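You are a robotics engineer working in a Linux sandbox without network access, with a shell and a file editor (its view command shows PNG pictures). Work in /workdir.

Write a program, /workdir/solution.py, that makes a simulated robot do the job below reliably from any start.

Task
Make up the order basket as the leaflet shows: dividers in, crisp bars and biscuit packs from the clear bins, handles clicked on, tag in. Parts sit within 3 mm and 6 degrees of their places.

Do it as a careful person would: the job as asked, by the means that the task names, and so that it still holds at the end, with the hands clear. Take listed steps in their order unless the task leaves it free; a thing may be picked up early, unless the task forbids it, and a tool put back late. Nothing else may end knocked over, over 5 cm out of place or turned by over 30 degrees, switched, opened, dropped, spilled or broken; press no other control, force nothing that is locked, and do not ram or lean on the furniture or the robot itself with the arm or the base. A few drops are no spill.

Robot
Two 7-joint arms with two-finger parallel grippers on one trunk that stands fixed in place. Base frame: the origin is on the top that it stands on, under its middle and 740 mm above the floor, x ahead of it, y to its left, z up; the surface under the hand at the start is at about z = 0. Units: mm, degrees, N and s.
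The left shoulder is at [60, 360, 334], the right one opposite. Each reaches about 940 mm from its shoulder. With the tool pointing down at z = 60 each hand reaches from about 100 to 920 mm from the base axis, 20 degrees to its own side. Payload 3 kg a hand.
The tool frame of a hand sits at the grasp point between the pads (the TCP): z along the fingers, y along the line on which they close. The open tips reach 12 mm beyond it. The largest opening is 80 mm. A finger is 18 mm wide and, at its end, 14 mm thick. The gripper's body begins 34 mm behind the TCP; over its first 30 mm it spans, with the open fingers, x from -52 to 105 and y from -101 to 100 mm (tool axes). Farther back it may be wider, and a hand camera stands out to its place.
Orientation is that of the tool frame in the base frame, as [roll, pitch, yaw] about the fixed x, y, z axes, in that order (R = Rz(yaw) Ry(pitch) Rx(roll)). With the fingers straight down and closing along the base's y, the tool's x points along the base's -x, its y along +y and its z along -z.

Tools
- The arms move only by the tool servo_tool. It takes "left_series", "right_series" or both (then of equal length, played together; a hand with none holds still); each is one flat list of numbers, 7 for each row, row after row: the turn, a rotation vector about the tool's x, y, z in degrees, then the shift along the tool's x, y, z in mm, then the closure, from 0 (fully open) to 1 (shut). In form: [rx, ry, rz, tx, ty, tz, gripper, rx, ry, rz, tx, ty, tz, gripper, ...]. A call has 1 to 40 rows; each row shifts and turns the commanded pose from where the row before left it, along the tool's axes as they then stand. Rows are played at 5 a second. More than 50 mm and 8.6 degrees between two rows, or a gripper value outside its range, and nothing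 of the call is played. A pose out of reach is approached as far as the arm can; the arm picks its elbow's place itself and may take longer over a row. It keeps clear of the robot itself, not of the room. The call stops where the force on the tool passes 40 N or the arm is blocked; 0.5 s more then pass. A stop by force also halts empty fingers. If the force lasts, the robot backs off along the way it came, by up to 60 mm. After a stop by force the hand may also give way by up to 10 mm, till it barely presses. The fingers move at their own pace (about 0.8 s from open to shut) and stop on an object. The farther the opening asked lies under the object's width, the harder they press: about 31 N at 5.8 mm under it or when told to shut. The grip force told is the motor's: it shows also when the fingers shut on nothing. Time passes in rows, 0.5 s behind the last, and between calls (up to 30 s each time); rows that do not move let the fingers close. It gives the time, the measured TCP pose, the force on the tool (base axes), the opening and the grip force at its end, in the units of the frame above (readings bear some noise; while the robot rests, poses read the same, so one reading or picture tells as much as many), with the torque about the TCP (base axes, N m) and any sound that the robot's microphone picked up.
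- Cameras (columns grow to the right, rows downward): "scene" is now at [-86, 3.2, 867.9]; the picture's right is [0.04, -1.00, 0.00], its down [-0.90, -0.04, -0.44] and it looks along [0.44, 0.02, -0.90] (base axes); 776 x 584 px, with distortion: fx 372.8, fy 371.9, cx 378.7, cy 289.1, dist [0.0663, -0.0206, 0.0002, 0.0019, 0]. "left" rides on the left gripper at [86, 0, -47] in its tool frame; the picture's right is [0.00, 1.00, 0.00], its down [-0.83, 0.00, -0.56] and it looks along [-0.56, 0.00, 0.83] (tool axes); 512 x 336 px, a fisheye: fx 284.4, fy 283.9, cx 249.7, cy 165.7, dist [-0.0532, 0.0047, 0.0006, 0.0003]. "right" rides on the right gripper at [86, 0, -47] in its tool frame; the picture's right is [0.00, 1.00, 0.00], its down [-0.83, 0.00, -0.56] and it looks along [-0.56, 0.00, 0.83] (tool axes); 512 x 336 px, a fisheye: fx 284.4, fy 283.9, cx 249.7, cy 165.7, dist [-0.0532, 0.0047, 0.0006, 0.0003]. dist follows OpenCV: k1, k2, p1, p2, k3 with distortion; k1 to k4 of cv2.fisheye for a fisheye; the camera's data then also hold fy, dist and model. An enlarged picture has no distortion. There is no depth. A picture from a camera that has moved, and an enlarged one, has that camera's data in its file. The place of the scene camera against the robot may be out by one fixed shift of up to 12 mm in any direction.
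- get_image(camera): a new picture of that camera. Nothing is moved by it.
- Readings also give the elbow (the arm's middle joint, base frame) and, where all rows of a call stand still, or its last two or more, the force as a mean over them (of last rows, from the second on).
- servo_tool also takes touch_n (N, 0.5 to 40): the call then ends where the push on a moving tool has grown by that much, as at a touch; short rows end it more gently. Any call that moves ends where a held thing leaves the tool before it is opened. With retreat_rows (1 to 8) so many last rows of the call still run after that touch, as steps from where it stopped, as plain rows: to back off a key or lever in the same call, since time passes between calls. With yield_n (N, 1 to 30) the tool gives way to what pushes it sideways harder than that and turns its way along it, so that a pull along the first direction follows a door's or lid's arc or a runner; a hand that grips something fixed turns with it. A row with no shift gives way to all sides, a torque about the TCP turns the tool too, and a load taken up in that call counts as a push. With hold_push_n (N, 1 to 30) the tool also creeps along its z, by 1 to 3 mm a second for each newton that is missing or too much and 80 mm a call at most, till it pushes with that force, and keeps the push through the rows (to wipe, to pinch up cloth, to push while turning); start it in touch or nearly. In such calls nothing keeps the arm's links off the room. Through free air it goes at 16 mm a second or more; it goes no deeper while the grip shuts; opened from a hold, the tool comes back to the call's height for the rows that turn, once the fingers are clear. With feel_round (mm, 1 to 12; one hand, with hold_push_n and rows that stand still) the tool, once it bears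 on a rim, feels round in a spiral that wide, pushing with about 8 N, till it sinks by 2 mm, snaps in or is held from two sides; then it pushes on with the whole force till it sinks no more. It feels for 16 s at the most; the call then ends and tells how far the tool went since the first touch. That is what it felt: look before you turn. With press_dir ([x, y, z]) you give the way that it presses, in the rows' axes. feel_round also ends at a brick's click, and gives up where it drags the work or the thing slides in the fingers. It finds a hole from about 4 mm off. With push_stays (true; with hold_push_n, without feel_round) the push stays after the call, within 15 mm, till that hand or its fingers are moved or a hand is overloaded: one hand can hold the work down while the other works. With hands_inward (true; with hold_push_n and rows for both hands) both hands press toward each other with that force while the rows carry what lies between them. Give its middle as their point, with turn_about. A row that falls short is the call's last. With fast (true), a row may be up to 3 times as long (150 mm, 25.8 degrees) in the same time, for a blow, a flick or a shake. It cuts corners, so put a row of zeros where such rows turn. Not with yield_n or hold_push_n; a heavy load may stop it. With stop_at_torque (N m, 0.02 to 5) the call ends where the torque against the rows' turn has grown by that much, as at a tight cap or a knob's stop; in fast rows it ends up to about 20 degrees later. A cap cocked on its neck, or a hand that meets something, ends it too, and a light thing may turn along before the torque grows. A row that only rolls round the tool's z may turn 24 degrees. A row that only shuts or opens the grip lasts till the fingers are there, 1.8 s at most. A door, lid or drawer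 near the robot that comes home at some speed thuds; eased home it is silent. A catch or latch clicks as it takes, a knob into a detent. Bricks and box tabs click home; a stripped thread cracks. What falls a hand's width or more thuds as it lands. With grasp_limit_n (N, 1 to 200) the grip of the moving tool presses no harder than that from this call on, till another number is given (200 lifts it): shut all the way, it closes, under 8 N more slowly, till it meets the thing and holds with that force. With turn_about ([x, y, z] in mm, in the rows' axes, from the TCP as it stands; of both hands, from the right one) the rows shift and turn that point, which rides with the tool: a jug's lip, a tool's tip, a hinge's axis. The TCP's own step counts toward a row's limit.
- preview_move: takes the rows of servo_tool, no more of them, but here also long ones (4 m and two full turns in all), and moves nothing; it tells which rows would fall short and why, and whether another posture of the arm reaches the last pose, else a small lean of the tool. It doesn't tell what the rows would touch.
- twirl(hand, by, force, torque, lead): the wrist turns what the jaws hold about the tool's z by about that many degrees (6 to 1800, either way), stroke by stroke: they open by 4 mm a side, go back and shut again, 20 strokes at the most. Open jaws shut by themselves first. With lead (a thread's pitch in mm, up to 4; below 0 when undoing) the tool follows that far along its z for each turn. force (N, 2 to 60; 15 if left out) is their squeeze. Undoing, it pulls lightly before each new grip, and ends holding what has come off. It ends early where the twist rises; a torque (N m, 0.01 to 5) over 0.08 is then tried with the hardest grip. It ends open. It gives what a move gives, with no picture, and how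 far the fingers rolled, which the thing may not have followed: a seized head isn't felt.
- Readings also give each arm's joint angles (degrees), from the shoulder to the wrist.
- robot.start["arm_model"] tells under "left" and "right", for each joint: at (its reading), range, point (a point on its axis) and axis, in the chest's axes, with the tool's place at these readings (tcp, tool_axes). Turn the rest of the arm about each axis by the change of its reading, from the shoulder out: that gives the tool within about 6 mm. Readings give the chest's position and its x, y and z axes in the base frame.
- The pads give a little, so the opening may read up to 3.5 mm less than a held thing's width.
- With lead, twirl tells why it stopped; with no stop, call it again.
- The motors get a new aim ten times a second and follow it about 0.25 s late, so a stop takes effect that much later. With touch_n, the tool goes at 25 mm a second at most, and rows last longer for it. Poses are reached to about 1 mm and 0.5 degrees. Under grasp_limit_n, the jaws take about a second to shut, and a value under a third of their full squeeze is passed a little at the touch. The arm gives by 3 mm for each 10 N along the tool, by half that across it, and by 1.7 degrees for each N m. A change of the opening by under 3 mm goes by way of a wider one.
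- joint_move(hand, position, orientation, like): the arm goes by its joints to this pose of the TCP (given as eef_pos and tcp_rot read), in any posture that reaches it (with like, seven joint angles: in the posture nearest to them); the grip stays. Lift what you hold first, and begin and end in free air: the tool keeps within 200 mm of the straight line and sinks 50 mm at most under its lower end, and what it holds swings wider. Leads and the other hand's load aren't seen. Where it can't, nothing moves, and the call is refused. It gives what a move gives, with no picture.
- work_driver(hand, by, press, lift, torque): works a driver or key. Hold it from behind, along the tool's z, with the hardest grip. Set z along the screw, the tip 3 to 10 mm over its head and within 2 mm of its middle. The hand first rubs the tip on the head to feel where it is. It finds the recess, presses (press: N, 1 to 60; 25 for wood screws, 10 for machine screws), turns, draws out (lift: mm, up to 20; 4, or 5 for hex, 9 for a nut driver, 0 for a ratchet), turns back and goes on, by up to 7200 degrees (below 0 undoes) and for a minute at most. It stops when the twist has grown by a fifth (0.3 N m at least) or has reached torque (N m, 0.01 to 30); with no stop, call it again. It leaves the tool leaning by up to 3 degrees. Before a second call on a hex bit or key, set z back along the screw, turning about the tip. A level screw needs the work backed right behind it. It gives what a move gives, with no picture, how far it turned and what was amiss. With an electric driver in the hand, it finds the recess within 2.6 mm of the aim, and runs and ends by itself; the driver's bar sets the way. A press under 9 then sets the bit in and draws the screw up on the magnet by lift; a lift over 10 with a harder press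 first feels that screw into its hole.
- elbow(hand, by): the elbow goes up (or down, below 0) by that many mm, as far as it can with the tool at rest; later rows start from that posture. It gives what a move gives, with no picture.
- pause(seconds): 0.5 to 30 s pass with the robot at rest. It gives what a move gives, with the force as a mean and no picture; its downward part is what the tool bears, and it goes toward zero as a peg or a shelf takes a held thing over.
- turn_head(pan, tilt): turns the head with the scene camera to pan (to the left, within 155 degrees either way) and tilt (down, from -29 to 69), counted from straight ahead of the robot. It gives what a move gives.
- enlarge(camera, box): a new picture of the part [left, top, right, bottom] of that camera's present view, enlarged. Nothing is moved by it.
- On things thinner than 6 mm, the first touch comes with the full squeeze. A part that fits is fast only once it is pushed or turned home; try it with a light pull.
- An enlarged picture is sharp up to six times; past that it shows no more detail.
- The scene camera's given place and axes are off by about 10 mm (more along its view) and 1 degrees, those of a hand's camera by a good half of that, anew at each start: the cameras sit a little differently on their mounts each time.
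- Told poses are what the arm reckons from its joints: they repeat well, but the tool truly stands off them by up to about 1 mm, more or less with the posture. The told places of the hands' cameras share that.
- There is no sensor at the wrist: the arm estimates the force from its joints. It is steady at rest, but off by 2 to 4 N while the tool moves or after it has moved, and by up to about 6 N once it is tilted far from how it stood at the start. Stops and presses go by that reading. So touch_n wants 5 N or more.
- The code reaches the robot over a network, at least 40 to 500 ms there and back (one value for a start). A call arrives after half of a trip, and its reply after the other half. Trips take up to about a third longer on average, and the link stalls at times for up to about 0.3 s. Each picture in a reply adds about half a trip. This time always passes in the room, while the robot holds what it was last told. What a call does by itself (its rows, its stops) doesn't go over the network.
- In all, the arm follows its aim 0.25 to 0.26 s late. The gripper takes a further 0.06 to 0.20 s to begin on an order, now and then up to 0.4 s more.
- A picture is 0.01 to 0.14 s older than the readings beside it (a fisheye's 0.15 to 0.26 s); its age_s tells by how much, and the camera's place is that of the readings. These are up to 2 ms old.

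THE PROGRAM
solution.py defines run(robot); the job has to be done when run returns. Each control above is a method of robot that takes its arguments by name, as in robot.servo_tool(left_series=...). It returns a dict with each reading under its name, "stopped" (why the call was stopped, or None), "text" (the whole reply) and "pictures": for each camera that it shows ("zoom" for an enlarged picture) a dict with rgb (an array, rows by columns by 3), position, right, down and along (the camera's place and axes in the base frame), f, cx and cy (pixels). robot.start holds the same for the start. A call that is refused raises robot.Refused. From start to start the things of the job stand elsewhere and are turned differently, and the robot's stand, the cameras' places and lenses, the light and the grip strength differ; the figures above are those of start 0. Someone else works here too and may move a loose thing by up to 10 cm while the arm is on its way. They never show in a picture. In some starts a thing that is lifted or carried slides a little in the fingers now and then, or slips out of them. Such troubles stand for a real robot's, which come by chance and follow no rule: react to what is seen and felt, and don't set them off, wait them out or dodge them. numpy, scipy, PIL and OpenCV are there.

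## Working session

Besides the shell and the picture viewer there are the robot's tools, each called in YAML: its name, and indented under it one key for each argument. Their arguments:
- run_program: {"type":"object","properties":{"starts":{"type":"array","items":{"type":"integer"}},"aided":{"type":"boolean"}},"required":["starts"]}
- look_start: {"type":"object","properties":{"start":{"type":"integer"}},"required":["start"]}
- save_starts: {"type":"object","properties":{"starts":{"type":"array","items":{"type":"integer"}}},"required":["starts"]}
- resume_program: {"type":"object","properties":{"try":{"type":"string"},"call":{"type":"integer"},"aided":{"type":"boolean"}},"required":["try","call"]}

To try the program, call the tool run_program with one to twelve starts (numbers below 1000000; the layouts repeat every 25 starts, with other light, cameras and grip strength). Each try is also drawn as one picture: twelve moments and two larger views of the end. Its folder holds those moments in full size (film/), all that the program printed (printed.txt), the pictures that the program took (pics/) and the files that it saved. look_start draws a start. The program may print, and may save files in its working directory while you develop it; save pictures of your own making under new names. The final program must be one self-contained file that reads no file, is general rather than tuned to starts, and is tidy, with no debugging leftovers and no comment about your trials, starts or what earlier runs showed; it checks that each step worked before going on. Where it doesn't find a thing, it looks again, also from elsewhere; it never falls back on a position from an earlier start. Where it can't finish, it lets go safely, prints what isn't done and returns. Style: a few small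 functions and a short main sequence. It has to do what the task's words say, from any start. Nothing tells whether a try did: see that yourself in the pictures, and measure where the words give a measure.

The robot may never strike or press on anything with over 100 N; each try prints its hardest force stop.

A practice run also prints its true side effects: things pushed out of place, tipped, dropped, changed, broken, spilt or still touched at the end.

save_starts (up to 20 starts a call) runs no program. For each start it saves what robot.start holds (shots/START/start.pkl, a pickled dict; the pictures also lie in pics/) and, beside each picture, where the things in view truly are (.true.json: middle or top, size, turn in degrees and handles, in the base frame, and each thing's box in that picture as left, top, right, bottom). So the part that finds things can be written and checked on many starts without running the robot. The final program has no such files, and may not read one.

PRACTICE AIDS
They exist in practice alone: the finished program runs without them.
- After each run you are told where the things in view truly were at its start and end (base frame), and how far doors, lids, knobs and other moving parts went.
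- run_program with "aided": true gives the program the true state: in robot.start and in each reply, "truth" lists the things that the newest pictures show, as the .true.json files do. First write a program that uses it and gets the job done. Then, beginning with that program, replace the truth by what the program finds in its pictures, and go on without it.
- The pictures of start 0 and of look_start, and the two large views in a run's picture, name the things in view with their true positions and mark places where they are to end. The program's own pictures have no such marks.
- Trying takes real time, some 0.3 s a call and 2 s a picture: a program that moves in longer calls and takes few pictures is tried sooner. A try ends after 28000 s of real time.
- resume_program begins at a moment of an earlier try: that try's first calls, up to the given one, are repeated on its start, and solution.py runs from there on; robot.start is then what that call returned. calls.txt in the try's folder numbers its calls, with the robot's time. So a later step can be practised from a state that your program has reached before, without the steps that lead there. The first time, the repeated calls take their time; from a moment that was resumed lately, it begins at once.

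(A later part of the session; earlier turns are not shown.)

```bash
cd /workdir && cat src/6_job.py; cat devsrc/trace.py devsrc/spy.py truthlib.py
```

```text
# ------------------------------------------------------------------------------- what is known

PARTS = [kind for kind in LOOKS if kind not in ("basket", "leaflet")]


class Table:
    """The things that have been seen, and which of them are in their places."""

    def __init__(self):
        self.basket, self.leaflet = None, None
        self.loose, self.placed = [], {}

    def things(self):
        return [thing for thing in (self.basket, self.leaflet, *self.loose, *self.placed.values()) if thing]

    def covers(self, without=None):
        """What may hide a thing from a camera."""
        return FIXED + [b for thing in self.things() if thing is not without for b in thing.blocks()]

    def obstacles(self, without=None):
        """The things and the walls; the wall ahead is right behind the leaflet."""
        ahead = carry(self.leaflet.pose, np.array([[-210, 195, 0], [210, 195, 0]]))[:, 0].max() if self.leaflet else 700
        walls = [block(frame(ahead + 500), (500, 3000, 3000)), block(frame(0, 1520), (3000, 500, 3000))]
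        return walls + self.covers(without)[len(FIXED):]

    def place(self, step):
        return self.basket.pose @ ORDER[step][1]

    def set_basket(self, pose):
        for thing in self.placed.values():
            thing.pose = pose @ inv(self.basket.pose) @ thing.pose
        self.basket = Thing("basket", pose)

    def follow_basket(self, view, load=()):
        """Corrects the basket's pose by a view, and tells whether that showed it."""
        covers = FIXED + list(load) + [b for thing in self.placed.values() for b in thing.blocks()]
        seen = sight(view, self.basket, covers, (10, 10, 1, 5, 0.15, 0.15))
        if seen.support < 0.6:
            found = find([view], "basket", covers)
            seen = sight(view, found[0], covers, (10, 10, 1, 5, 0.15, 0.15)) if found else seen
        if seen.support >= 0.6 and seen.shown > 0.2:
            self.set_basket(upright(seen.pose @ frame(z=RIM), 0))
            return True

    def update(self, views, search=False):
        """Corrects the loose parts by the views; with search, or where one is gone, looks for more."""
        for thing in list(self.loose):
            now = weigh(views, thing, self.covers(thing))
            if now.votes > 0.04:
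                thing.pose, thing.votes = now.pose, thing.votes + now.votes
            elif now.votes < -0.06:
                self.loose.remove(thing)
                search = True
        for kind in PARTS if search else ():
            found = find(views, kind, self.covers())
            self.loose += [thing for thing in found if gap(thing.pose, self.basket.pose) < 850]

    def candidates(self, kind):
        """The surest loose parts of a kind, as many as are still needed."""
        needed = KINDS[kind].count - sum(thing.kind == kind for thing in self.placed.values())
        return sorted((thing for thing in self.loose if thing.kind == kind), key=lambda thing: -thing.votes)[:needed]

    def error(self, step):
        """How far a placed part is from its place, and how far it is turned from it."""
        pose, place = self.placed[step].pose, self.place(step)
        return gap(pose, place), norm(turn_between(pose, place))


# ------------------------------------------------------------------------------------ the job

class Job:
    def __init__(self, robot):
        self.arms = [Arm(robot, "right"), Arm(robot, "left")]
        self.workers, self.arm = list(self.arms), None
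        self.table = Table()
        self.failed_grasps = []

    def use(self, arm):
        """Parks the other arm, and gives what this one has to keep clear of."""
        other, self.arm = next(other for other in self.arms if other is not arm), arm
        blocks = self.table.obstacles() + ([] if self.table.leaflet else [floor_at(270)])
        other.park(blocks + arm.blocks())
        return blocks + other.blocks()

    def arm_costs(self):
        return {arm: 0.7 * (arm is not self.arm) for arm in self.workers}

    # -- looking round

    def get_ready(self):
        """Brings the hands up and away from the wall, finds the basket and measures the cameras on it."""
        for arm in self.arms:
            up = raised(arm.pose, max(350 - arm.pose[2, 3], 0))
            arm.go(up, frame(min(550 - up[0, 3], 0)) @ up)
        views = {arm: self.sweep(arm) for arm in self.arms[::-1]}
        found = find(sum(views.values(), []), "basket", FIXED, ROUGHLY) or find(self.comb(), "basket", FIXED, ROUGHLY)
        if not found:
            raise Trouble("the basket is not to be seen")
        self.table.basket = found[0]
        for arm in self.arms:
            views[arm] += self.measure_camera(arm)
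            for view in views[arm]:
                view.correct(arm.camera_fix)
        if not self.workers:
            raise Trouble("no camera could be measured")
        self.take_stock([view for arm in self.workers for view in views[arm]])

    def sweep(self, arm):
        views, blocks = [], self.use(arm)
        for posture in LOOKOUTS if arm.side == "right" else LOOKOUTS[:-1]:
            arm.travel(posture, blocks)
            views.append(arm.look())
        return views

    def comb(self, turn=0):
        """Closer views of the whole table."""
        views, middle = [], self.table.basket.pose[1, 3] if self.table.basket else -200
        for y, x in product(middle + np.arange(-520, 530, 260), (100, 350, 580)):
            arm = min(self.workers, key=lambda arm: abs(arm.linkage.points[0, 1] - y))
            views.append(self.view_of(arm, (x, y, 0), turn, 440))
        return [view for view in views if view]

    def view_of(self, arm, point, turn, distance):
        try:
            return arm.look_at(np.array(point), turn, distance, self.use(arm))
        except Trouble:
            return None

    def measure_camera(self, arm):
        """Calibrates an arm's camera on the basket; an arm that gets no good views of it does no work."""
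        views, basket = [], self.table.basket.pose
        for turn, along in ((0, -100), (-90, 0), (0, 100), (90, 0), (45, 0), (-45, 0)):
            point = (basket @ frame(along, 0, RIM))[:3, 3]
            if norm(basket[:2, 3] - arm.linkage.points[0, :2]) < 700:
                views += filter(None, [self.view_of(arm, point, turn, 360)])
            fix = calibrate(views, basket) if len(views) >= 4 else None
            if fix is not None:
                arm.camera_fix = fix
                return views
        self.workers.remove(arm)
        return []

    def take_stock(self, views):
        table = self.table
        for basket in find(views, "basket", FIXED)[:1]:
            table.set_basket(basket.pose)
        table.leaflet = next(iter(find(views, "leaflet", FIXED + table.basket.blocks())), table.leaflet)
        table.update(views, search=True)

    # -- fetching

    def hover(self, arm, way, without=None):
        blocks = self.use(arm)
        found = arm.linkage.posture(between(way.poses, 2), self.table.obstacles(without), arm.joints)
        if not found:
            raise Trouble("the arm finds no posture")
        arm.travel(found[0], blocks, way.poses[-1])

    def choose(self, step):
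        """Plans how to fetch a part for this step; where none is known or in reach, looks round again."""
        table = self.table
        for turn in (0, 60, -60, None):
            things = table.candidates(ORDER[step][0])
            plan = things and plan_carry(self.arm_costs(), things, table.place(step), table.obstacles)
            if plan or turn is None:
                return plan
            self.take_stock(self.comb(turn))

    def look_before_pick(self, arm, thing):
        """Upright parts are looked at from the side, since their ends do not show from straight above."""
        above = arm.aim
        if KINDS[thing.kind].stands:
            arm.go(min((above @ frame(y=side) for side in (90, -90)), key=lambda pose: pose[0, 3]))
        view, votes = arm.look(), thing.votes
        if KINDS[thing.kind].stands:
            arm.go(above)
        self.table.update([view])
        if thing not in self.table.loose or thing.votes == votes:
            self.table.loose = [other for other in self.table.loose if other is not thing]
            self.table.update([view], search=True)
            raise Trouble("the %s is not where it was" % thing.kind)

    def pick(self, plan):
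        arm, (thing, hold, flip, *_) = plan.arm, plan.grasp
        arm.grip(plan.way.opening)
        self.hover(arm, plan.way, thing)
        self.look_before_pick(arm, thing)
        way = way_to_pick(*plan.grasp, self.table.obstacles(thing))
        if not way:
            raise Trouble("there is no room for the hand")
        low, clear, top = way.poses
        arm.go(top, clear)
        arm.go(low, speed=30, touch_n=8)
        arm.grip(0, grasp_limit_n=200 if KINDS[thing.kind].stands else 12)
        if not max(hold.width - 4, 1.5) < arm.opening < hold.width + 3:
            arm.grip(way.opening)
            raise Trouble("the fingers missed the %s" % thing.kind)
        self.table.loose.remove(thing)
        arm.held, arm.hold, arm.in_hand = thing, hold, inv(frame(yaw=flip) @ hold.tool())
        arm.go(clear, speed=60)
        arm.go(top)

    # -- putting in

    def line_up(self, arm, step, turn):
        """The way to put the held part, by a fresh look at it and at the basket."""
        view, kind = arm.look(), arm.held.kind
        seen = sight(view, Thing(kind, arm.aim @ arm.in_hand), [], (4, 1, 3, 0.3, 1, 0.3))
        if seen.support > 0.6:
            arm.in_hand = inv(arm.aim) @ seen.pose
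        self.table.follow_basket(view, Thing(kind, arm.aim @ arm.in_hand).blocks())
        way = self.way_in(arm, step, turn)
        if not way:
            raise Trouble("there is no room for the hand")
        return way

    def way_in(self, arm, step, turn):
        hold = Hold(inv(arm.in_hand), 0, arm.hold.width, 0)
        return way_to_put(arm.held.kind, hold, self.table.place(step) @ frame(yaw=turn), self.table.obstacles())

    def put(self, arm, step):
        kind, table = arm.held.kind, self.table
        ways = [(self.way_in(arm, step, turn), turn) for turn in ((0,) if kind == "tag" else (0, 180))]
        _, way, turn = best_way({arm: 0}, ways, table.obstacles())
        self.hover(arm, way)
        arm.go(*self.line_up(arm, step, turn).poses[:0:-1])
        way = self.line_up(arm, step, turn)
        low, clear, top = way.poses
        arm.go(clear)
        if KINDS[kind].stands:
            self.insert(arm, low, clear)
        else:
            arm.go(low, speed=30, touch_n=8)
        arm.held = None
        table.placed[step] = Thing(kind, table.place(step))
        arm.grip(way.opening)
        arm.go(clear, speed=60)
        arm.go(top)

    def insert(self, arm, low, clear):
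        for along, across in ((0, 0), (1.5, 0), (-1.5, 0), (0, 1.5), (0, -1.5), (3, 0), (-3, 0)):
            shift = low @ arm.in_hand @ frame(along, across) @ inv(low @ arm.in_hand)
            arm.go(shift @ clear, speed=40)
            arm.move(raised(shift @ low, -6), speed=30, touch_n=8)
            if arm.pose[2, 3] < low[2, 3] + 5:
                return
        raise Trouble("the %s does not go in" % arm.held.kind)

    # -- checking

    def measure(self, view, step):
        """Corrects a placed part's pose by a view, and tells whether that showed it."""
        thing = self.table.placed[step]
        for start in (frame(), frame(9), frame(-9), frame(0, 9), frame(0, -9)):
            seen = sight(view, Thing(thing.kind, thing.pose @ start), self.table.covers(thing), (8, 8, 0.5, 8, 0.3, 0.3))
            if seen.support > 0.6 and seen.shown > 0.4:
                thing.pose = seen.pose
                return True

    def draw(self, step):
        """Draws a bar or pack to its place, with the shut fingertips on its top."""
        table, thing = self.table, self.table.placed[step]
        blocks = table.obstacles(thing)
        arm, way, tool = best_way(self.arm_costs(), ways_to_draw(thing, table.place(step), blocks), blocks)
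        arm.grip(0, grasp_limit_n=200)
        self.hover(arm, way, thing)
        arm.go(way.poses[1])
        arm.move(raised(way.poses[0], 1), speed=25, touch_n=6)
        goal = table.place(step) @ tool
        arm.move(*[arm.aim] * 3, raised(goal, arm.aim[2, 3] - goal[2, 3]), speed=10, hold_push_n=6)
        thing.pose = table.place(step)
        arm.go(raised(arm.aim, 25), speed=50)
        arm.go(way.poses[2])

    def settle(self, step):
        """Checks the part and its neighbours, and draws those that lie askew to their places."""
        table = self.table
        for attempt in range(7):
            view = self.arm.look()
            table.follow_basket(view)
            if not self.measure(view, step):
                raise Trouble("the %s is not in its place" % ORDER[step][0])
            if KINDS[ORDER[step][0]].stands:
                return
            shift, turn = table.error(step)
            if shift < 1.8 + attempt / 6 and turn < 3.5 + attempt / 3:
                return
            self.draw(step)

    def back_off(self):
        """Brings the working hand up; it keeps what it still holds."""
        arm = self.arm
        if arm.held and arm.opening < max(arm.hold.width - 6, 1.5):
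            arm.held = None
        arm.move(raised(arm.pose, max(TRAVEL_HEIGHT + 80 * bool(arm.held) + 25 - arm.pose[2, 3], 1)), speed=100)

    def complete(self, step):
        for attempt in range(6):
            try:
                if step not in self.table.placed:
                    if not self.arm.held:
                        plan = self.choose(step)
                        if not plan:
                            return False
                        self.pick(plan)
                    self.put(self.arm, step)
                self.settle(step)
                return True
            except Trouble as trouble:
                print("Step %d: %s" % (step + 1, trouble))
                self.back_off()


def run(robot):
    job, done = Job(robot), 0
    try:
        job.get_ready()
        while done < len(ORDER) and job.complete(done):
            done += 1
        job.arm.park(job.use(job.arm))
    except Trouble as trouble:
        print("Stopped:", trouble)
    print("Not done: " + ", ".join(kind for kind, _ in ORDER[done:]) if ORDER[done:] else "The basket is made up.")


# development tracing
def _truth(kind):
    return [(true_thing(t),t) for t in (SPY.truth or []) if true_thing(t) and true_thing(t).kind==kind]
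def _err(kind,pose):
    h=max(m[2]+k[2] for m,k in KINDS[kind].solids)/2 if kind!='leaflet' else 0
    c=carry(pose,np.array([[0,0,h]]))[0]; T=_truth(kind)
    if not T: return 'no truth'
    th,t=min(T,key=lambda a:norm(np.subtract(a[1]['centre'],c)))
    tc=np.array(t['centre']) if kind!='leaflet' else th.pose[:3,3]
    e=pose[:3,:3].T@(c-tc)
    return '(%.1f %.1f %.1f y%.1f t%d)'%(*e,(heading(pose)-heading(th.pose)+90)%180-90,t['tilt'])
def _wrap(cls,name,before=None,after=None):
    f=getattr(cls,name)
    def g(self,*a,**k):
        if before: before(self,*a,**k)
        r=f(self,*a,**k)
        if after: after(self,r,*a,**k)
        return r
    setattr(cls,name,g)
JOB=[None]
def _look(arm):
    import sys
    fr=sys._getframe(2); names=[]
    while fr and len(names)<3:
        if fr.f_code.co_name not in('g','<dictcomp>'): names.append(fr.f_code.co_name)
        fr=fr.f_back
    t=JOB[0].table; SPY.tag='<'.join(names)
    SPY.extra=dict(things=[(x.kind,x.pose.copy()) for x in t.things()],placed={k:v.pose.copy() for k,v in t.placed.items()},held=(arm.held.kind,arm.in_hand.copy()) if arm.held else None,aim=arm.aim.copy(),fix=arm.camera_fix.copy())
_wrap(Arm,'look',_look)
_wrap(Job,'__init__',after=lambda s,r,robot:JOB.__setitem__(0,s))
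def _stock(s,r,views):
    say('stock',[a.side for a in s.workers],' '.join('%s(%.0f,%.0f)%.2f'%(t.kind[:3],*t.pose[:2,3],t.votes) for t in s.table.things()))
_wrap(Job,'take_stock',after=_stock)
_wrap(Job,'measure_camera',after=lambda s,r,arm:say('camera',arm.side,len(r),arm.camera_fix[:3,3]))
_wrap(Job,'pick',lambda s,p:say('PICK',p.grasp[0].kind,p.grasp[0].pose[:2,3],p.arm.side,'cost',float(p.cost),'hold',float(p.grasp[1].grip[0,3]),p.grasp[1].pitch,p.grasp[1].width,p.grasp[2:]),lambda s,r,p:say('  picked',p.arm.opening))
_wrap(Job,'look_before_pick',after=lambda s,r,arm,t:say('  seen',_err(t.kind,t.pose)))
_sight=sight; LAST={}
def sight(view,thing,*a,**k):
    r=_sight(view,thing,*a,**k); LAST[thing.kind]='%.2f/%.2f'%(r.shown,r.support); return r
def _lined(s,r,arm,step,turn):
    d=frame(yaw=0)@arm.hold.tool()@arm.in_hand
    say('  lined: held',LAST.get(arm.held.kind),_err(arm.held.kind,arm.aim@arm.in_hand),'slid',d[:3,3],'pitch %.1f'%np.degrees(np.arcsin(-d[2,0])),'basket',LAST.get('basket'),_err('basket',s.table.basket.pose),'fall %.0f'%((r.poses[0]@arm.in_hand)[2,3]-s.table.place(step)[2,3]))
_wrap(Job,'line_up',after=_lined)
_wrap(Job,'insert',after=lambda s,r,arm,low,clear:say('  inserted',arm.pose[:3,3]-low[:3,3],arm.force))
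def _meas(s,r,view,step):
    t=s.table.placed[step]; e=inv(s.table.place(step))@t.pose
    say('  measured',t.kind,r,LAST.get(t.kind),e[:3,3],'yaw %.1f'%heading(e),'vs truth',_err(t.kind,t.pose),'basket',LAST.get('basket'),_err('basket',s.table.basket.pose))
_wrap(Job,'measure',after=_meas)
_wrap(Job,'draw',lambda s,step:say('  draw',step))


import pickle as _pk, time as _time, traceback as _tb
class Spy:
    """development wrapper: counts calls, keeps truth and picture metadata"""
    def __init__(s, robot):
        s.r=robot; s.start=robot.start; s.Refused=robot.Refused; s.n=0; s.log=[]; s.truth=robot.start.get('truth'); s.tag=''; s.read=robot.start; s.extra={}
    def __getattr__(s,name):
        f=getattr(s.r,name)
        def call(**kw):
            s.n+=1
            r=f(**kw)
            if 'clock' in r: s.read=r
            if r.get('pictures'):
                s.truth=r.get('truth')
                for c,p in r['pictures'].items():
                    s.log.append(dict(n=s.n,name=c,cam=kw.get('camera'),tag=s.tag,pic={k:v for k,v in p.items() if k!='rgb'},truth=s.truth,read={k:v for k,v in s.read.items() if k not in('pictures','text','truth','arm_model')},extra=dict(s.extra)))
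            odd={k:(v.split('; the comm')[0].replace('the force on the tool changed by as much as was asked','TOUCH') if isinstance(v,str) else v) for k,v in r.items() if not k.startswith(('left_','right_','chest','head','left joints allow','right joints allow','stops so far')) and k not in('text','pictures','truth','clock') and v}
            if odd: print('   [%d %s t=%.0f] %s'%(s.n,name,s.read['clock'],str(odd)[:260]))
            return r
        return call
    def save(s): _pk.dump(s.log,open('log.pkl','wb'))
def say(*a):
    print('[%d t=%.0f]'%(SPY.n,SPY.read['clock']),*[np.round(x,1).tolist() if isinstance(x,(np.ndarray,float)) else x for x in a])
_run=run
def run(robot):
    global SPY
    SPY=Spy(robot)
    try: _run(SPY)
    except Exception: _tb.print_exc(); print(_tb.format_exc())
    finally: SPY.save(); say('end; cpu',_time.process_time())
NAMES={'small order basket':('basket',0),'basket divider':('divider',0),'pick-up tag':('tag',0),'crisp bar':('bar',90),'milk biscuit pack':('milk',90),'peach biscuit pack':('peach',90),'clip-on handle':('handle',90),'leaflet':('leaflet',0)}
def true_thing(t):
    if t['name'] not in NAMES: return None
    k,off=NAMES[t['name']]
    P=frame(t['centre'][0],t['centre'][1],t['foot_top_z'][0],t['yaw']+off)
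    if k=='leaflet': P=P@frame(0,-96,0)
    return Thing(k,P)
```

run_program:
  starts: [7,9]
  aided: true

```text
start 7: the program ran to its end; ended at 394 s after 186 calls; force stops 0; side effects: ob divider0 is still touched; picture: runs/015_start7/film.png
truly, at the start (base frame, mm): small order basket middle [322.0, -36.0, 39.0], turned -89.0 degrees; basket divider middle [502.0, 75.0, 46.0], turned -97.0 degrees; basket divider middle [468.0, -193.0, 46.0], turned -97.0 degrees; pick-up tag middle [485.0, -59.0, 34.0], turned -97.0 degrees; crisp bar middle [345.0, 406.0, 18.0], turned -90.0 degrees; crisp bar middle [342.0, 350.0, 18.0], turned -93.0 degrees; crisp bar middle [340.0, 293.0, 18.0], turned -91.0 degrees; crisp bar middle [338.0, 236.0, 18.0], turned -94.0 degrees; milk biscuit pack middle [139.0, -190.0, 15.0], turned 178.0 degrees; milk biscuit pack middle [302.0, -378.0, 19.0], turned 45.0 degrees; peach biscuit pack middle [324.0, -527.0, 15.0], turned -106.0 degrees; peach biscuit pack middle [604.0, -394.0, 15.0], turned 23.0 degrees; clip-on handle middle [529.0, 316.0, 53.0], turned 2.0 degrees; clip-on handle middle [446.0, -389.0, 53.0], turned 0.0 degrees; left handle holder middle [529.0, 316.0, 10.0], turned -88.0 degrees; leaflet middle [661.0, -55.0, 133.0], turned -92.0 degrees
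truly, at the end (base frame, mm): small order basket middle [306.0, -32.0, 39.0], turned -85.0 degrees; basket divider middle [60.0, 782.0, 433.0], turned 90.0 degrees; basket divider middle [468.0, -193.0, 46.0], turned -97.0 degrees; pick-up tag middle [485.0, -59.0, 34.0], turned -97.0 degrees; crisp bar middle [345.0, 406.0, 18.0], turned -90.0 degrees; crisp bar middle [342.0, 350.0, 18.0], turned -93.0 degrees; crisp bar middle [340.0, 293.0, 18.0], turned -91.0 degrees; crisp bar middle [338.0, 236.0, 18.0], turned -94.0 degrees; milk biscuit pack middle [139.0, -190.0, 15.0], turned 178.0 degrees; milk biscuit pack middle [302.0, -378.0, 19.0], turned 45.0 degrees; peach biscuit pack middle [324.0, -527.0, 15.0], turned -106.0 degrees; peach biscuit pack middle [604.0, -394.0, 15.0], turned 23.0 degrees; clip-on handle middle [529.0, 316.0, 53.0], turned 2.0 degrees; clip-on handle middle [446.0, -389.0, 53.0], turned 0.0 degrees
11 (left hand)': 'TOUCH'}
Step 1: the divider does not go in
[146 t=299]   lined: held 0.56/0.46 (16.0 -1.0 -0.0 y-1.6 t30) slid [-3.8, 3.4, 4.2] pitch 3.5 basket 0.87/0.67 (-0.8 1.5 0.0 y0.2 t0) fall 0
[148 t=301]   lined: held 0.58/0.52 (16.6 -0.5 1.0 y-1.8 t30) slid [-3.8, 3.4, 4.2] pitch 3.5 basket 0.63/0.79 (-0.1 1.0 0.0 y0.1 t0) fall 0
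   [151 servo_tool t=306] {'stopped': 'stopped in row 11 (left hand): TOUCH', 'stopped in row 11 (left hand)': 'TOUCH'}
   [153 servo_tool t=312] {'stopped': 'stopped in row 12 (left hand): TOUCH', 'stopped in row 12 (left hand)': 'TOUCH'}
   [155 servo_tool t=317] {'stopped': 'stopped in row 11 (left hand): TOUCH', 'stopped in row 11 (left hand)': 'TOUCH'}
   [157 servo_tool t=323] {'stopped': 'stopped in row 11 (left hand): TOUCH', 'stopped in row 11 (left hand)': 'TOUCH'}
   [159 servo_tool t=329] {'stopped': 'stopped in row 11 (left hand): TOUCH', 'stopped in row 11 (left hand)': 'TOUCH'}
   [161 servo_tool t=334] {'stopped': 'stopped in row 11 (left hand): TOUCH', 'stopped in row 11 (left hand)': 'TOUCH'}
   [163 servo_tool t=340] {'stopped': 'stopped in row 12 (left hand): TOUCH', 'stopped in row 12 (left hand)': 'TOUCH'}
Step 1: the divider does not go in
[166 t=344]   lined: held 0.59/0.43 (17.2 -1.5 -0.0 y-1.9 t34) slid [-3.8, 3.4, 4.2] pitch 3.5 basket 0.90/0.65 (-1.5 0.6 0.0 y-0.1 t0) fall 0
[168 t=346]   lined: held 0.59/0.49 (17.7 -1.2 -1.0 y-2.1 t34) slid [-3.8, 3.4, 4.2] pitch 3.5 basket 0.63/0.76 (-1.3 1.2 0.0 y-0.2 t0) fall 0
   [171 servo_tool t=352] {'stopped': 'stopped in row 11 (left hand): TOUCH', 'stopped in row 11 (left hand)': 'TOUCH'}
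   [173 servo_tool t=357] {'stopped': 'stopped in row 11 (left hand): TOUCH', 'stopped in row 11 (left hand)': 'TOUCH'}
   [175 servo_tool t=363] {'stopped': 'stopped in row 11 (left hand): TOUCH', 'stopped in row 11 (left hand)': 'TOUCH'}
   [177 servo_tool t=368] {'stopped': 'stopped in row 11 (left hand): TOUCH', 'stopped in row 11 (left hand)': 'TOUCH'}
   [179 servo_tool t=374] {'stopped': 'stopped in row 11 (left hand): TOUCH', 'stopped in row 11 (left hand)': 'TOUCH'}
   [181 servo_tool t=380] {'stopped': 'stopped in row 11 (left hand): TOUCH', 'stopped in row 11 (left hand)': 'TOUCH'}
   [183 servo_tool t=385] {'stopped': 'stopped in row 11 (left hand): TOUCH', 'stopped in row 11 (left hand)': 'TOUCH'}
Step 1: the divider does not go in
Not done: divider, divider, bar, bar, bar, bar, milk, milk, peach, peach, handle, handle, tag
[186 t=394] end; cpu 53.4

start 9: the program ran to its end; ended at 398 s after 180 calls; force stops 0; side effects: ob divider1 is still touched; picture: runs/015_start9/film.png
truly, at the start (base frame, mm): small order basket middle [344.0, -195.0, 39.0], turned -96.0 degrees; basket divider middle [494.0, -60.0, 46.0], turned -90.0 degrees; basket divider middle [492.0, -330.0, 46.0], turned -90.0 degrees; pick-up tag middle [493.0, -195.0, 34.0], turned -90.0 degrees; crisp bar middle [326.0, 243.0, 18.0], turned -93.0 degrees; crisp bar middle [96.0, -150.0, 14.0], turned 176.0 degrees; crisp bar middle [317.0, 129.0, 18.0], turned -93.0 degrees; crisp bar middle [312.0, 72.0, 18.0], turned -97.0 degrees; milk biscuit pack middle [329.0, -677.0, 15.0], turned 160.0 degrees; milk biscuit pack middle [553.0, -595.0, 15.0], turned 169.0 degrees; peach biscuit pack middle [355.0, -552.0, 19.0], turned -88.0 degrees; clip-on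 handle middle [511.0, 132.0, 53.0], turned -2.0 degrees; clip-on handle middle [464.0, -579.0, 53.0], turned -10.0 degrees; left handle holder middle [511.0, 132.0, 10.0], turned -92.0 degrees; leaflet middle [656.0, -230.0, 133.0], turned -87.0 degrees; divider holder middle [493.0, -195.0, 10.0], turned -90.0 degrees
truly, at the end (base frame, mm): small order basket middle [320.0, -188.0, 39.0], turned -89.0 degrees; basket divider middle [323.0, -76.0, 23.0], turned -39.0 degrees; basket divider middle [61.0, -786.0, 436.0], turned 90.0 degrees; pick-up tag middle [493.0, -195.0, 34.0], turned -90.0 degrees; crisp bar middle [326.0, 243.0, 18.0], turned -93.0 degrees; crisp bar middle [96.0, -150.0, 14.0], turned 176.0 degrees; crisp bar middle [317.0, 129.0, 18.0], turned -93.0 degrees; crisp bar middle [312.0, 72.0, 18.0], turned -97.0 degrees; milk biscuit pack middle [329.0, -677.0, 15.0], turned 160.0 degrees; milk biscuit pack middle [553.0, -595.0, 15.0], turned 169.0 degrees; peach biscuit pack middle [109.0, -549.0, 15.0], turned -26.0 degrees; peach biscuit pack middle [355.0, -552.0, 19.0], turned -88.0 degrees; clip-on handle middle [511.0, 132.0, 53.0], turned -2.0 degrees; clip-on handle middle [464.0, -579.0, 53.0], turned -10.0 degrees
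p 1: the divider does not go in
[137 t=290]   lined: held 0.82/0.73 (4.9 -0.5 -3.9 y-0.3 t28) slid [14.1, 0.8, 6.9] pitch -0.7 basket 0.94/0.84 (-0.6 -0.5 0.0 y0.3 t0) fall 0
[139 t=292]   lined: held 0.82/0.72 (7.1 0.7 -4.0 y-0.8 t29) slid [15.9, 0.5, 7.0] pitch -1.3 basket 0.70/0.85 (-0.1 -0.4 0.0 y0.3 t0) fall 0
   [142 servo_tool t=298] {'stopped': 'stopped in row 13 (right hand): TOUCH', 'stopped in row 13 (right hand)': 'TOUCH'}
   [144 servo_tool t=304] {'stopped': 'stopped in row 13 (right hand): TOUCH', 'stopped in row 13 (right hand)': 'TOUCH'}
   [146 servo_tool t=310] {'stopped': 'stopped in row 12 (right hand): TOUCH', 'stopped in row 12 (right hand)': 'TOUCH'}
   [148 servo_tool t=316] {'stopped': 'stopped in row 13 (right hand): TOUCH', 'stopped in row 13 (right hand)': 'TOUCH'}
   [150 servo_tool t=322] {'stopped': 'stopped in row 13 (right hand): TOUCH', 'stopped in row 13 (right hand)': 'TOUCH'}
   [152 servo_tool t=328] {'stopped': 'stopped in row 13 (right hand): TOUCH', 'stopped in row 13 (right hand)': 'TOUCH'}
   [154 servo_tool t=334] {'stopped': 'stopped in row 12 (right hand): TOUCH', 'stopped in row 12 (right hand)': 'TOUCH'}
Step 1: the divider does not go in
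[158 t=340]   lined: held 0.82/0.77 (5.2 -0.4 -2.5 y-0.6 t29) slid [14.5, 0.6, 8.4] pitch -0.7 basket 0.94/0.84 (-0.4 -0.2 0.0 y0.3 t0) fall 0
[160 t=344]   lined: held 0.82/0.73 (6.5 -0.2 -4.0 y-0.8 t29) slid [16.3, 0.9, 7.6] pitch -1.4 basket 0.72/0.87 (0.4 -0.2 0.0 y0.3 t0) fall 0
   [163 servo_tool t=349] {'stopped': 'stopped in row 13 (right hand): TOUCH', 'stopped in row 13 (right hand)': 'TOUCH'}
   [165 servo_tool t=356] {'stopped': 'stopped in row 12 (right hand): TOUCH', 'stopped in row 12 (right hand)': 'TOUCH'}
   [167 servo_tool t=361] {'stopped': 'stopped in row 13 (right hand): TOUCH', 'stopped in row 13 (right hand)': 'TOUCH'}
   [169 servo_tool t=368] {'stopped': 'stopped in row 12 (right hand): TOUCH', 'stopped in row 12 (right hand)': 'TOUCH'}
   [171 servo_tool t=374] {'stopped': 'stopped in row 13 (right hand): TOUCH', 'stopped in row 13 (right hand)': 'TOUCH'}
   [173 servo_tool t=380] {'stopped': 'stopped in row 13 (right hand): TOUCH', 'stopped in row 13 (right hand)': 'TOUCH'}
   [175 servo_tool t=386] {'stopped': 'stopped in row 12 (right hand): TOUCH', 'stopped in row 12 (right hand)': 'TOUCH'}
Step 1: the divider does not go in
Not done: divider, divider, bar, bar, bar, bar, milk, milk, peach, peach, handle, handle, tag
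[180 t=398] end; cpu 54.1
```

```bash
cd /workdir && head -c 5000 runs/015_start7/printed.txt; echo; echo ======; head -c 5000 runs/015_start9/printed.txt
```

```text
[42 t=74] camera right 4 [6.6, 4.8, 1.1]
[54 t=95] camera left 4 [4.8, 1.7, 5.0]
[54 t=95] stock ['right', 'left'] bas(323,-36)0.00 lea(566,-52)0.21 han(449,-389)1.45 han(529,318)1.34 bar(338,239)2.22 bar(340,296)1.68 bar(342,352)1.17 bar(344,410)0.76 pea(602,-392)1.08 pea(324,-526)0.96 mil(142,-191)2.42 mil(301,-376)0.73 tag(485,-58)1.50 div(503,75)1.11 div(469,-193)1.09
[54 t=95] PICK divider [502.7, 75.4] left cost 0.3 hold 0.0 0 4 (180, 0, 0)
[59 t=134]   seen (-1.0 0.0 0.0 y-0.2 t0)
[64 t=143]   picked 3.5
[66 t=147]   lined: held 0.63/0.89 (3.8 0.3 -6.9 y-0.3 t0) slid [-5.1, 0.6, -6.8] pitch -1.1 basket 0.93/0.71 (-1.1 1.0 0.0 y-0.1 t0) fall 0
[68 t=149]   lined: held 0.61/0.87 (3.3 0.7 -7.1 y0.1 t2) slid [-4.9, 0.2, -6.9] pitch -1.4 basket 0.66/0.78 (-1.2 0.7 0.0 y-0.1 t0) fall 0
   [71 servo_tool t=153] {'stopped': 'stopped in row 8 (left hand): TOUCH', 'stopped in row 8 (left hand)': 'TOUCH'}
   [73 servo_tool t=158] {'stopped': 'stopped in row 8 (left hand): TOUCH', 'stopped in row 8 (left hand)': 'TOUCH'}
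   [75 servo_tool t=162] {'stopped': 'stopped in row 8 (left hand): TOUCH', 'stopped in row 8 (left hand)': 'TOUCH'}
   [77 servo_tool t=166] {'stopped': 'stopped in row 8 (left hand): TOUCH', 'stopped in row 8 (left hand)': 'TOUCH'}
   [79 servo_tool t=170] {'stopped': 'stopped in row 9 (left hand): TOUCH', 'stopped in row 9 (left hand)': 'TOUCH'}
   [81 servo_tool t=175] {'stopped': 'stopped in row 9 (left hand): TOUCH', 'stopped in row 9 (left hand)': 'TOUCH'}
   [83 servo_tool t=180] {'stopped': 'stopped in row 9 (left hand): TOUCH', 'stopped in row 9 (left hand)': 'TOUCH'}
Step 1: the divider does not go in
[86 t=184]   lined: held 0.62/0.90 (6.9 0.5 -7.9 y0.2 t7) slid [-4.6, 1.1, -6.9] pitch -0.0 basket 0.96/0.69 (-1.6 0.6 0.0 y0.0 t0) fall -0
[88 t=186]   lined: held 0.60/0.90 (6.1 0.3 -4.5 y-0.1 t6) slid [-4.2, 0.4, -3.5] pitch 0.4 basket 0.66/0.76 (-1.4 0.8 0.0 y-0.1 t0) fall 0
   [91 servo_tool t=190] {'stopped': 'stopped in row 8 (left hand): TOUCH', 'stopped in row 8 (left hand)': 'TOUCH'}
   [93 servo_tool t=195] {'stopped': 'stopped in row 8 (left hand): TOUCH', 'stopped in row 8 (left hand)': 'TOUCH'}
   [95 servo_tool t=199] {'stopped': 'stopped in row 8 (left hand): TOUCH', 'stopped in row 8 (left hand)': 'TOUCH'}
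   [97 servo_tool t=203] {'stopped': 'stopped in row 8 (left hand): TOUCH', 'stopped in row 8 (left hand)': 'TOUCH'}
   [99 servo_tool t=208] {'stopped': 'stopped in row 8 (left hand): TOUCH', 'stopped in row 8 (left hand)': 'TOUCH'}
   [101 servo_tool t=212] {'stopped': 'stopped in row 8 (left hand): TOUCH', 'stopped in row 8 (left hand)': 'TOUCH'}
   [103 servo_tool t=217] {'stopped': 'stopped in row 8 (left hand): TOUCH', 'stopped in row 8 (left hand)': 'TOUCH'}
Step 1: the divider does not go in
[106 t=220]   lined: held 0.59/0.90 (6.9 0.9 -3.1 y0.1 t8) slid [-3.7, 1.2, -2.6] pitch 1.3 basket 0.94/0.69 (-1.7 0.7 0.0 y-0.0 t0) fall 0
[108 t=222]   lined: held 0.58/0.92 (6.2 0.6 -0.2 y-0.0 t8) slid [-2.3, 1.3, 0.2] pitch 1.7 basket 0.64/0.76 (-1.4 0.4 0.0 y-0.1 t0) fall -0
   [111 servo_tool t=227] {'stopped': 'stopped in row 8 (left hand): TOUCH', 'stopped in row 8 (left hand)': 'TOUCH'}
   [113 servo_tool t=231] {'stopped': 'stopped in row 8 (left hand): TOUCH', 'stopped in row 8 (left hand)': 'TOUCH'}
   [115 servo_tool t=235] {'stopped': 'stopped in row 8 (left hand): TOUCH', 'stopped in row 8 (left hand)': 'TOUCH'}
   [117 servo_tool t=240] {'stopped': 'stopped in row 8 (left hand): TOUCH', 'stopped in row 8 (left hand)': 'TOUCH'}
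   [119 servo_tool t=244] {'stopped': 'stopped in row 9 (left hand): TOUCH', 'stopped in row 9 (left hand)': 'TOUCH'}
   [121 servo_tool t=249] {'stopped': 'stopped in row 10 (left hand): TOUCH', 'stopped in row 10 (left hand)': 'TOUCH'}
   [123 servo_tool t=254] {'stopped': 'stopped in row 10 (left hand): TOUCH', 'stopped in row 10 (left hand)': 'TOUCH'}
Step 1: the divider does not go in
[126 t=258]   lined: held 0.58/0.75 (12.9 -1.9 -0.4 y-0.3 t21) slid [-3.7, 3.6, 1.6] pitch 2.6 basket 0.89/0.68 (-1.1 0.8 0.0 y0.5 t0) fall -0
[128 t=260]   lined: held 0.57/0.77 (13.8 -1.2 1.8 y-1.6 t20) slid [-3.8, 3.4, 4.2] pitch 3.5 basket 0.64/0.78 (-0.7 0.6 0.0 y0.4 t0) fall 0
   [131 servo_tool t=265] {'stopped': 'stopped in row 9 (left hand): TOUCH', 'stopped in row 9 (left hand)': 'TOUCH'}
   [133 servo_tool t=270] {'stopped': 'stopped in row 10 (left hand): TOUCH', 'stopped in row 10 (left hand)': 'TOUCH'}
   [135 servo_tool t=274] {'stopped': 'stopped in row 9 (left hand): TOUCH', 'stopped in row 9 (left hand)': 'TOUCH'}
   [137 servo_tool t=279] {'stopped': 'stopped in row 10 (left hand): TOUCH', 'stopped in row 10 (left hand)': 'TOUCH'}
   [139 servo_tool t=284] {'stopped': 'stopped in row 10 (left hand): TOUCH', 'stopped in row 10 (left hand)': 'TOUCH'}
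   [141 servo_tool t=290] {'stopped': 'stopped in row 10 (left hand): TOUCH', 'stopped in row 10 (left hand)': 'TOUCH'}
   [143 servo_tool t=295] {'stopped': 'stopped in row 11 (left han
======
[39 t=68] camera right 4 [1.4, 2.6, -13.2]
[52 t=92] camera left 4 [3.1, 2.9, -11.9]
[52 t=92] stock ['right', 'left'] bas(343,-195)0.00 lea(558,-237)0.39 han(511,132)1.57 han(464,-577)1.14 bar(312,73)2.52 bar(315,129)1.71 bar(97,-149)1.42 bar(324,243)1.15 pea(356,-552)0.91 pea(109,-549)0.75 mil(330,-675)0.70 mil(551,-594)0.48 tag(491,-195)1.46 div(493,-329)0.98 div(492,-60)0.92
[52 t=92] PICK divider [492.4, -60.3] left cost 0.3 hold 0.0 0 4 (180, 0, 0)
[57 t=131]   seen (0.7 -1.6 0.0 y-0.4 t0)
[62 t=140]   picked 3.7
[64 t=143]   lined: held 0.90/0.94 (0.4 1.1 -2.5 y-0.3 t0) slid [-0.1, -1.3, -2.5] pitch -0.4 basket 0.99/0.77 (-1.1 -0.2 0.0 y0.8 t0) fall 0
[66 t=145]   lined: held 0.90/0.95 (0.6 0.3 -2.7 y-0.4 t1) slid [-0.9, -0.8, -3.2] pitch -0.7 basket 0.75/0.72 (-0.6 -1.3 0.0 y0.2 t0) fall 0
   [69 servo_tool t=150] {'stopped': 'stopped in row 9 (left hand): TOUCH', 'stopped in row 9 (left hand)': 'TOUCH'}
   [71 servo_tool t=155] {'stopped': 'stopped in row 12 (left hand): TOUCH', 'stopped in row 12 (left hand)': 'TOUCH'}
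   [72 servo_tool t=158] {'stopped': 'stopped in row 8 (left hand): the held thing left the tool', 'stopped in row 8 (left hand)': 'the held thing left the tool'}
Step 1: the arm was stopped: stopped in row 8 (left hand): the held thing left the tool; the commanded pose is now the measured one
[73 t=159] PICK divider [493.4, -328.6] right cost 0.9 hold 0.0 0 4 (0, 0, 0)
[82 t=179]   seen (-2.0 0.7 0.0 y-0.4 t0)
[87 t=188]   picked 3.5
[90 t=192]   lined: held 0.71/0.93 (-3.0 0.1 -2.9 y0.2 t0) slid [-0.6, 0.0, -2.9] pitch -0.3 basket 0.99/0.85 (-0.5 -0.6 0.0 y-0.0 t0) fall -0
Step 1: the arm was stopped: out of reach
[95 t=198]   lined: held 0.91/0.93 (-3.7 -0.4 -8.6 y-0.1 t8) slid [-4.6, 0.4, -1.6] pitch 0.1 basket 0.99/0.87 (-0.3 -0.5 0.0 y0.1 t0) fall -0
[97 t=201]   lined: held 0.89/0.78 (-1.4 0.1 -8.2 y-0.2 t7) slid [-3.6, -0.2, -1.8] pitch 0.7 basket 0.83/0.83 (0.7 -0.5 0.0 y0.2 t0) fall 0
   [100 servo_tool t=205] {'stopped': 'stopped in row 7 (right hand): TOUCH', 'stopped in row 7 (right hand)': 'TOUCH'}
   [102 servo_tool t=209] {'stopped': 'stopped in row 7 (right hand): TOUCH', 'stopped in row 7 (right hand)': 'TOUCH'}
   [104 servo_tool t=213] {'stopped': 'stopped in row 7 (right hand): TOUCH', 'stopped in row 7 (right hand)': 'TOUCH'}
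   [106 servo_tool t=217] {'stopped': 'stopped in row 7 (right hand): TOUCH', 'stopped in row 7 (right hand)': 'TOUCH'}
   [108 servo_tool t=221] {'stopped': 'stopped in row 9 (right hand): TOUCH', 'stopped in row 9 (right hand)': 'TOUCH'}
   [110 servo_tool t=226] {'stopped': 'stopped in row 13 (right hand): TOUCH', 'stopped in row 13 (right hand)': 'TOUCH'}
   [112 servo_tool t=233] {'stopped': 'stopped in row 14 (right hand): TOUCH', 'stopped in row 14 (right hand)': 'TOUCH'}
Step 1: the divider does not go in
[116 t=239]   lined: held 0.83/0.63 (0.6 -0.4 -6.6 y-0.7 t29) slid [8.4, 0.5, 4.5] pitch 0.5 basket 0.99/0.85 (-0.9 0.1 0.0 y-0.5 t0) fall 0
[118 t=241]   lined: held 0.83/0.70 (5.8 0.2 -4.8 y-0.7 t29) slid [13.5, 0.1, 5.8] pitch -0.9 basket 0.77/0.83 (0.4 -0.0 0.0 y-0.4 t0) fall 0
   [121 servo_tool t=247] {'stopped': 'stopped in row 13 (right hand): TOUCH', 'stopped in row 13 (right hand)': 'TOUCH'}
   [123 servo_tool t=253] {'stopped': 'stopped in row 13 (right hand): TOUCH', 'stopped in row 13 (right hand)': 'TOUCH'}
   [125 servo_tool t=259] {'stopped': 'stopped in row 13 (right hand): TOUCH', 'stopped in row 13 (right hand)': 'TOUCH'}
   [127 servo_tool t=265] {'stopped': 'stopped in row 13 (right hand): TOUCH', 'stopped in row 13 (right hand)': 'TOUCH'}
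   [129 servo_tool t=272] {'stopped': 'stopped in row 13 (right hand): TOUCH', 'stopped in row 13 (right hand)': 'TOUCH'}
   [131 servo_tool t=278] {'stopped': 'stopped in row 13 (right hand): TOUCH', 'stopped in row 13 (right hand)': 'TOUCH'}
   [133 servo_tool t=284] {'stopped': 'stopped in row 13 (right hand): TOUCH', 'stopped in row 13 (right hand)': 'TOUCH'}
Step 1: the divider does not go in
[137 t=290]   lined: held 0.82/0.73 (4.9 -0.5 -3.9 y-0.3 t28) slid [14.1, 0.8, 6.9] pitch -0.7 basket 0.94/0.84 (-0.6 -0.5 0.0 y0.3 t0) fall 0
[139 t=292]   lined: held 0.82/0.72 (7.1 0.7 -4.0 y-0.8 t29) slid [15.9, 0.5, 7.0] pitch -1.3 basket 0.70/0.85 (-0.1 -0.4 0.0 y0.3 t0) fall 0
   [142 servo_tool t=298] {'stopped': 'stopped in row 13 (right hand): TOUCH', 'stopped in row 13 (right hand)': 'TOUCH'}
   [144 servo_tool t=304] {'stopped': 'stopped in row 13 (right hand): TOUCH', 'stopped in row 13 (right hand)': 'TOUCH'}
   [146 servo_tool t=310] {'stopped': 'stopped in row 12 (right hand): TOUCH', 'stopped in row 12 (right hand)': 'TOUCH'}
   [148 servo_tool t=316] {'stopped': 'stopped in row 13 (right hand): TOUCH', 'stopped in row 13 (right hand)': 'TOUCH'}
   [150 servo_tool t=322] {'stopped': 'stopped in row 13 (right hand): TOUCH', 'stopped in row 13 (right hand)': 'TOUCH'}
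   [152 servo_tool t=328] {'stopped': 'stopped in row 13 (right hand): TOUCH', 'stopped in row 13 (ri
```

View /workdir/runs/015_start9/film.png

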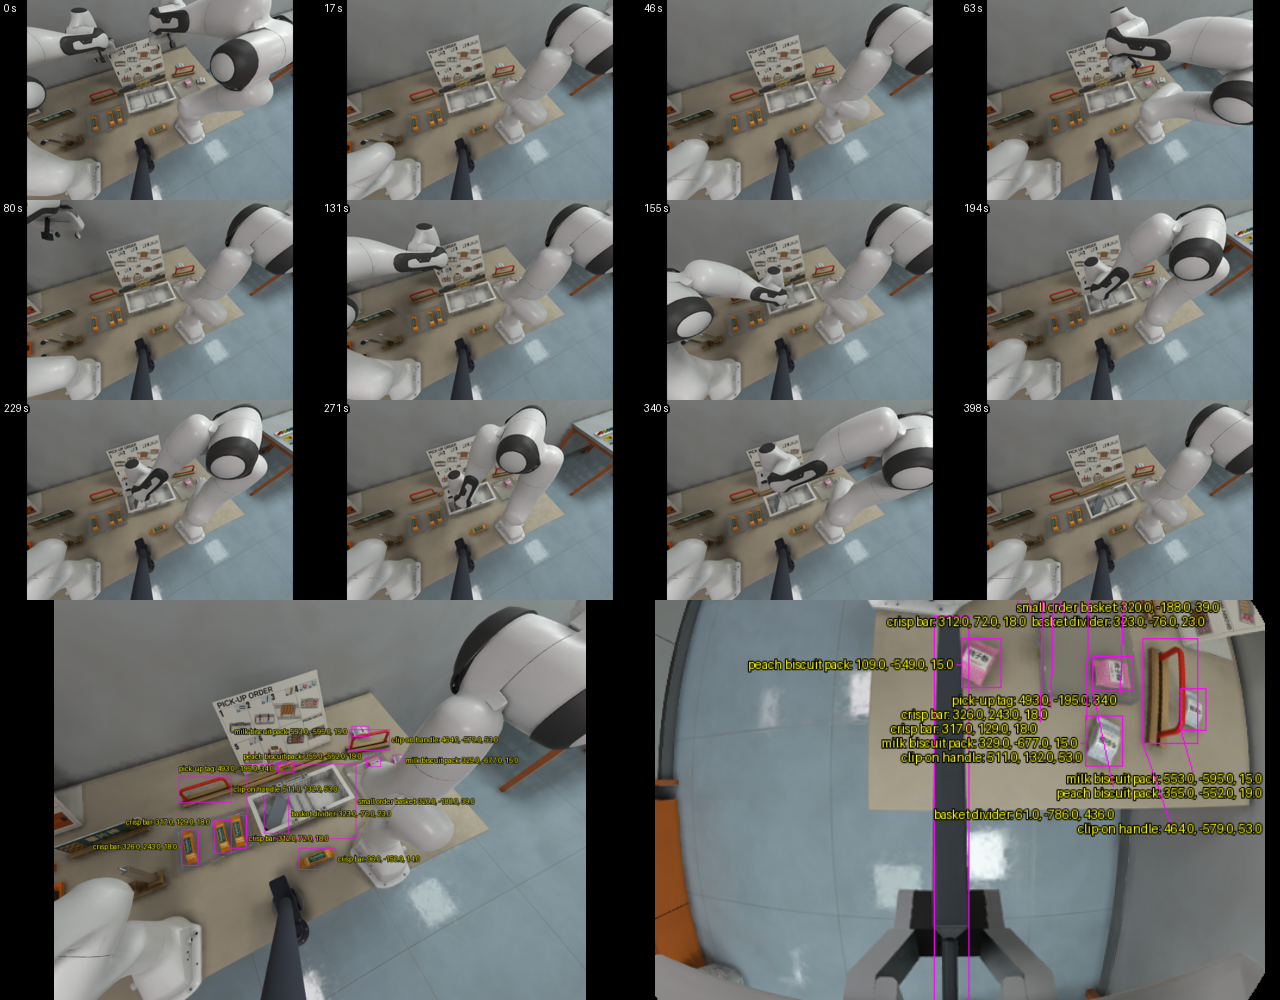

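```bash
cd /workdir && cat vlib.py logs.py t7.py; grep -n "insert\|def put\|touch_n" devsrc/aided1.py devsrc/exp2.py | head -30
```

```text
import pickle,sys,time,os
from logs import *
for f in ('src/0_head.py','src/1_things.py','src/2_see.py','src/3_arm.py','src/4_move.py','src/5_plan.py','src/6_job.py','truthlib.py'): exec(compile(open('/workdir/'+f).read(),f,'exec'))
np.set_printoptions(precision=2,suppress=True,linewidth=170)
def fingers(tool,opening):
    return [block(tool@frame(0,s*(opening/2+8),0),(11,9,13),1) for s in(-1,1)]+[block(tool@frame(0,s*(opening/2+20),-22),(11,14,16),1) for s in(-1,1)]+[block(tool@frame(0,0,-60),(21,105,26),1)]
def mkview(l,fix=None):
    tool=told_pose(l['read'],l['name'])
    return View(pic(l),l.get('extra',{}).get('fix',np.eye(4)) if fix is None else fix,fingers(tool,l['read'][l['name']+'_opening']))
def draw(view,im,kind,pose,col=(0,255,0),sc=1,s=None):
    seen=inv(view.pose)@pose; P=contour(kind,inv(seen)[:3,3])[0]
    for p in view.pixels(seen,P): cv2.circle(im,tuple(np.round((p+.5)*sc*16-8).astype(int).tolist()),8,col,-1,cv2.LINE_AA,4)
    if s:
        for p in s.matches[2]: cv2.circle(im,tuple(np.round((p+.5)*sc*16-8).astype(int).tolist()),8,(255,0,255),-1,cv2.LINE_AA,4)
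def err(a,b,sym=180):
    e=inv(b)@a; return np.r_[e[:3,3],(heading(e)+sym/2)%sym-sym/2]
def truths(l): return [t for t in map(true_thing,l['truth']) if t]
def shotlog(s,c):
    import json
    st=pickle.load(open(f'/workdir/shots/{s}/start.pkl','rb'))
    return dict(name=c,tag='start',read=st,pic={k:v for k,v in st['pictures'][c].items() if k!='rgb'},file=f'/workdir/shots/{s}/pics/000_{c}.png',truth=json.load(open(f'/workdir/shots/{s}/pics/000_{c}.true.json'))['things'])
def holder(kind,pose): return [block(pose@frame(z=2),(100,22,10))] if kind in KINDS and KINDS[kind].stands and pose[2,3]<20 else []
def zof(kind): return 8 if kind in KINDS and KINDS[kind].stands else 2 if kind in('bar',)+PACKS else 0
import glob,pickle,cv2,numpy as np,os
def load(n,s='*'):
    d=glob.glob(f'/workdir/runs/{n:03d}_start{s}')[0]
    L=pickle.load(open(d+'/log.pkl','rb')); F=sorted((f for f in glob.glob(d+'/pics/*.png') if not os.path.basename(f).startswith('000_')),key=lambda f:int(os.path.basename(f).split('_')[0]))
    assert len(F)==len(L),(len(F),len(L))
    for l,f in zip(L,F): l['file']=f
    return L
def pic(l):
    return dict(l['pic'],rgb=cv2.imread(l['file'])[:,:,::-1].copy())
def sheet(ims,cols,out='/workdir/v/a.png',sc=1,names=None):
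    h=max(i.shape[0] for i in ims); w=max(i.shape[1] for i in ims); o=[]
    for k,i in enumerate(ims):
        c=np.zeros((h,w,3),np.uint8); c[:i.shape[0],:i.shape[1]]=i if i.ndim==3 else i[...,None]
        if sc!=1: c=cv2.resize(c,None,fx=sc,fy=sc,interpolation=cv2.INTER_CUBIC if sc>1 else cv2.INTER_AREA)
        if names: cv2.putText(c,str(names[k]),(4,14),0,0.45,(255,255,0),1)
        o.append(c)
    while len(o)%cols: o.append(o[0]*0)
    cv2.imwrite(out,np.vstack([np.hstack(o[k:k+cols]) for k in range(0,len(o),cols)])[:,:,::-1])
from vlib import *
os.system('rm -f v/a.png')
def crop(v,pose,z,hx=50,hy=35,k=4):
    g=np.stack(np.meshgrid(np.arange(-hx,hx,1/k),np.arange(hy,-hy,-1/k)),-1); P=np.c_[g.reshape(-1,2),np.full(g[...,0].size,z)]
    px=v.pixels(inv(v.pose)@pose,P).reshape(g.shape).astype(np.float32)
    im=cv2.remap(v.picture['rgb'],px,None,cv2.INTER_CUBIC)
    for x in range(-40,41,10): cv2.line(im,((hx+x)*k,0),((hx+x)*k,8),(255,0,0),1)
    for y in range(-30,31,10): cv2.line(im,(0,(hy+y)*k),(8,(hy+y)*k),(255,0,0),1)
    return im
if __name__=='__main__':
  ims=[];names=[]
  for n,l in enumerate(load(11)+load(12)):
    if l['name']=='scene': continue
    v=mkview(l)
    for t in truths(l):
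        if t.kind in('milk','peach') and t.pose[2,3]<10 and norm(v.pose[:2,3]-t.pose[:2,3])<110 and v.pose[2,3]<320:
            a=align(v,t.kind,t.pose,[10,10,1,2,.3,.3],[],(12,8,4,2))
            if a.shown>.9: ims.append(crop(v,a.pose,30)); names.append('%d %s %.2f'%(n,t.kind,a.support))
  print(len(ims)); idx=sorted(range(len(ims)),key=lambda i:names[i].split()[1])[:16]
  sheet([ims[i] for i in idx],4,names=[names[i] for i in idx])
devsrc/aided1.py:57:        arm.go(low, speed=30, touch_n=8)
devsrc/aided1.py:67:    def put(self, plan, place):
devsrc/aided1.py:77:            arm.move(raised(low, -3), speed=30, touch_n=8)
devsrc/aided1.py:82:                    arm.move(raised(low, -10), speed=10, touch_n=f)
devsrc/aided1.py:85:                arm.move(raised(z, 6), speed=10, touch_n=7)
devsrc/aided1.py:89:            arm.go(low, speed=30, touch_n=8)
devsrc/exp2.py:57:        arm.go(low, speed=30, touch_n=8)
devsrc/exp2.py:67:    def put(self, plan, place):
devsrc/exp2.py:77:            arm.move(raised(low, -3), speed=30, touch_n=8)
devsrc/exp2.py:82:                    arm.move(raised(low, -10), speed=10, touch_n=f)
devsrc/exp2.py:85:                arm.move(raised(z, 6), speed=10, touch_n=7)
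devsrc/exp2.py:89:            arm.go(low, speed=30, touch_n=8)
```

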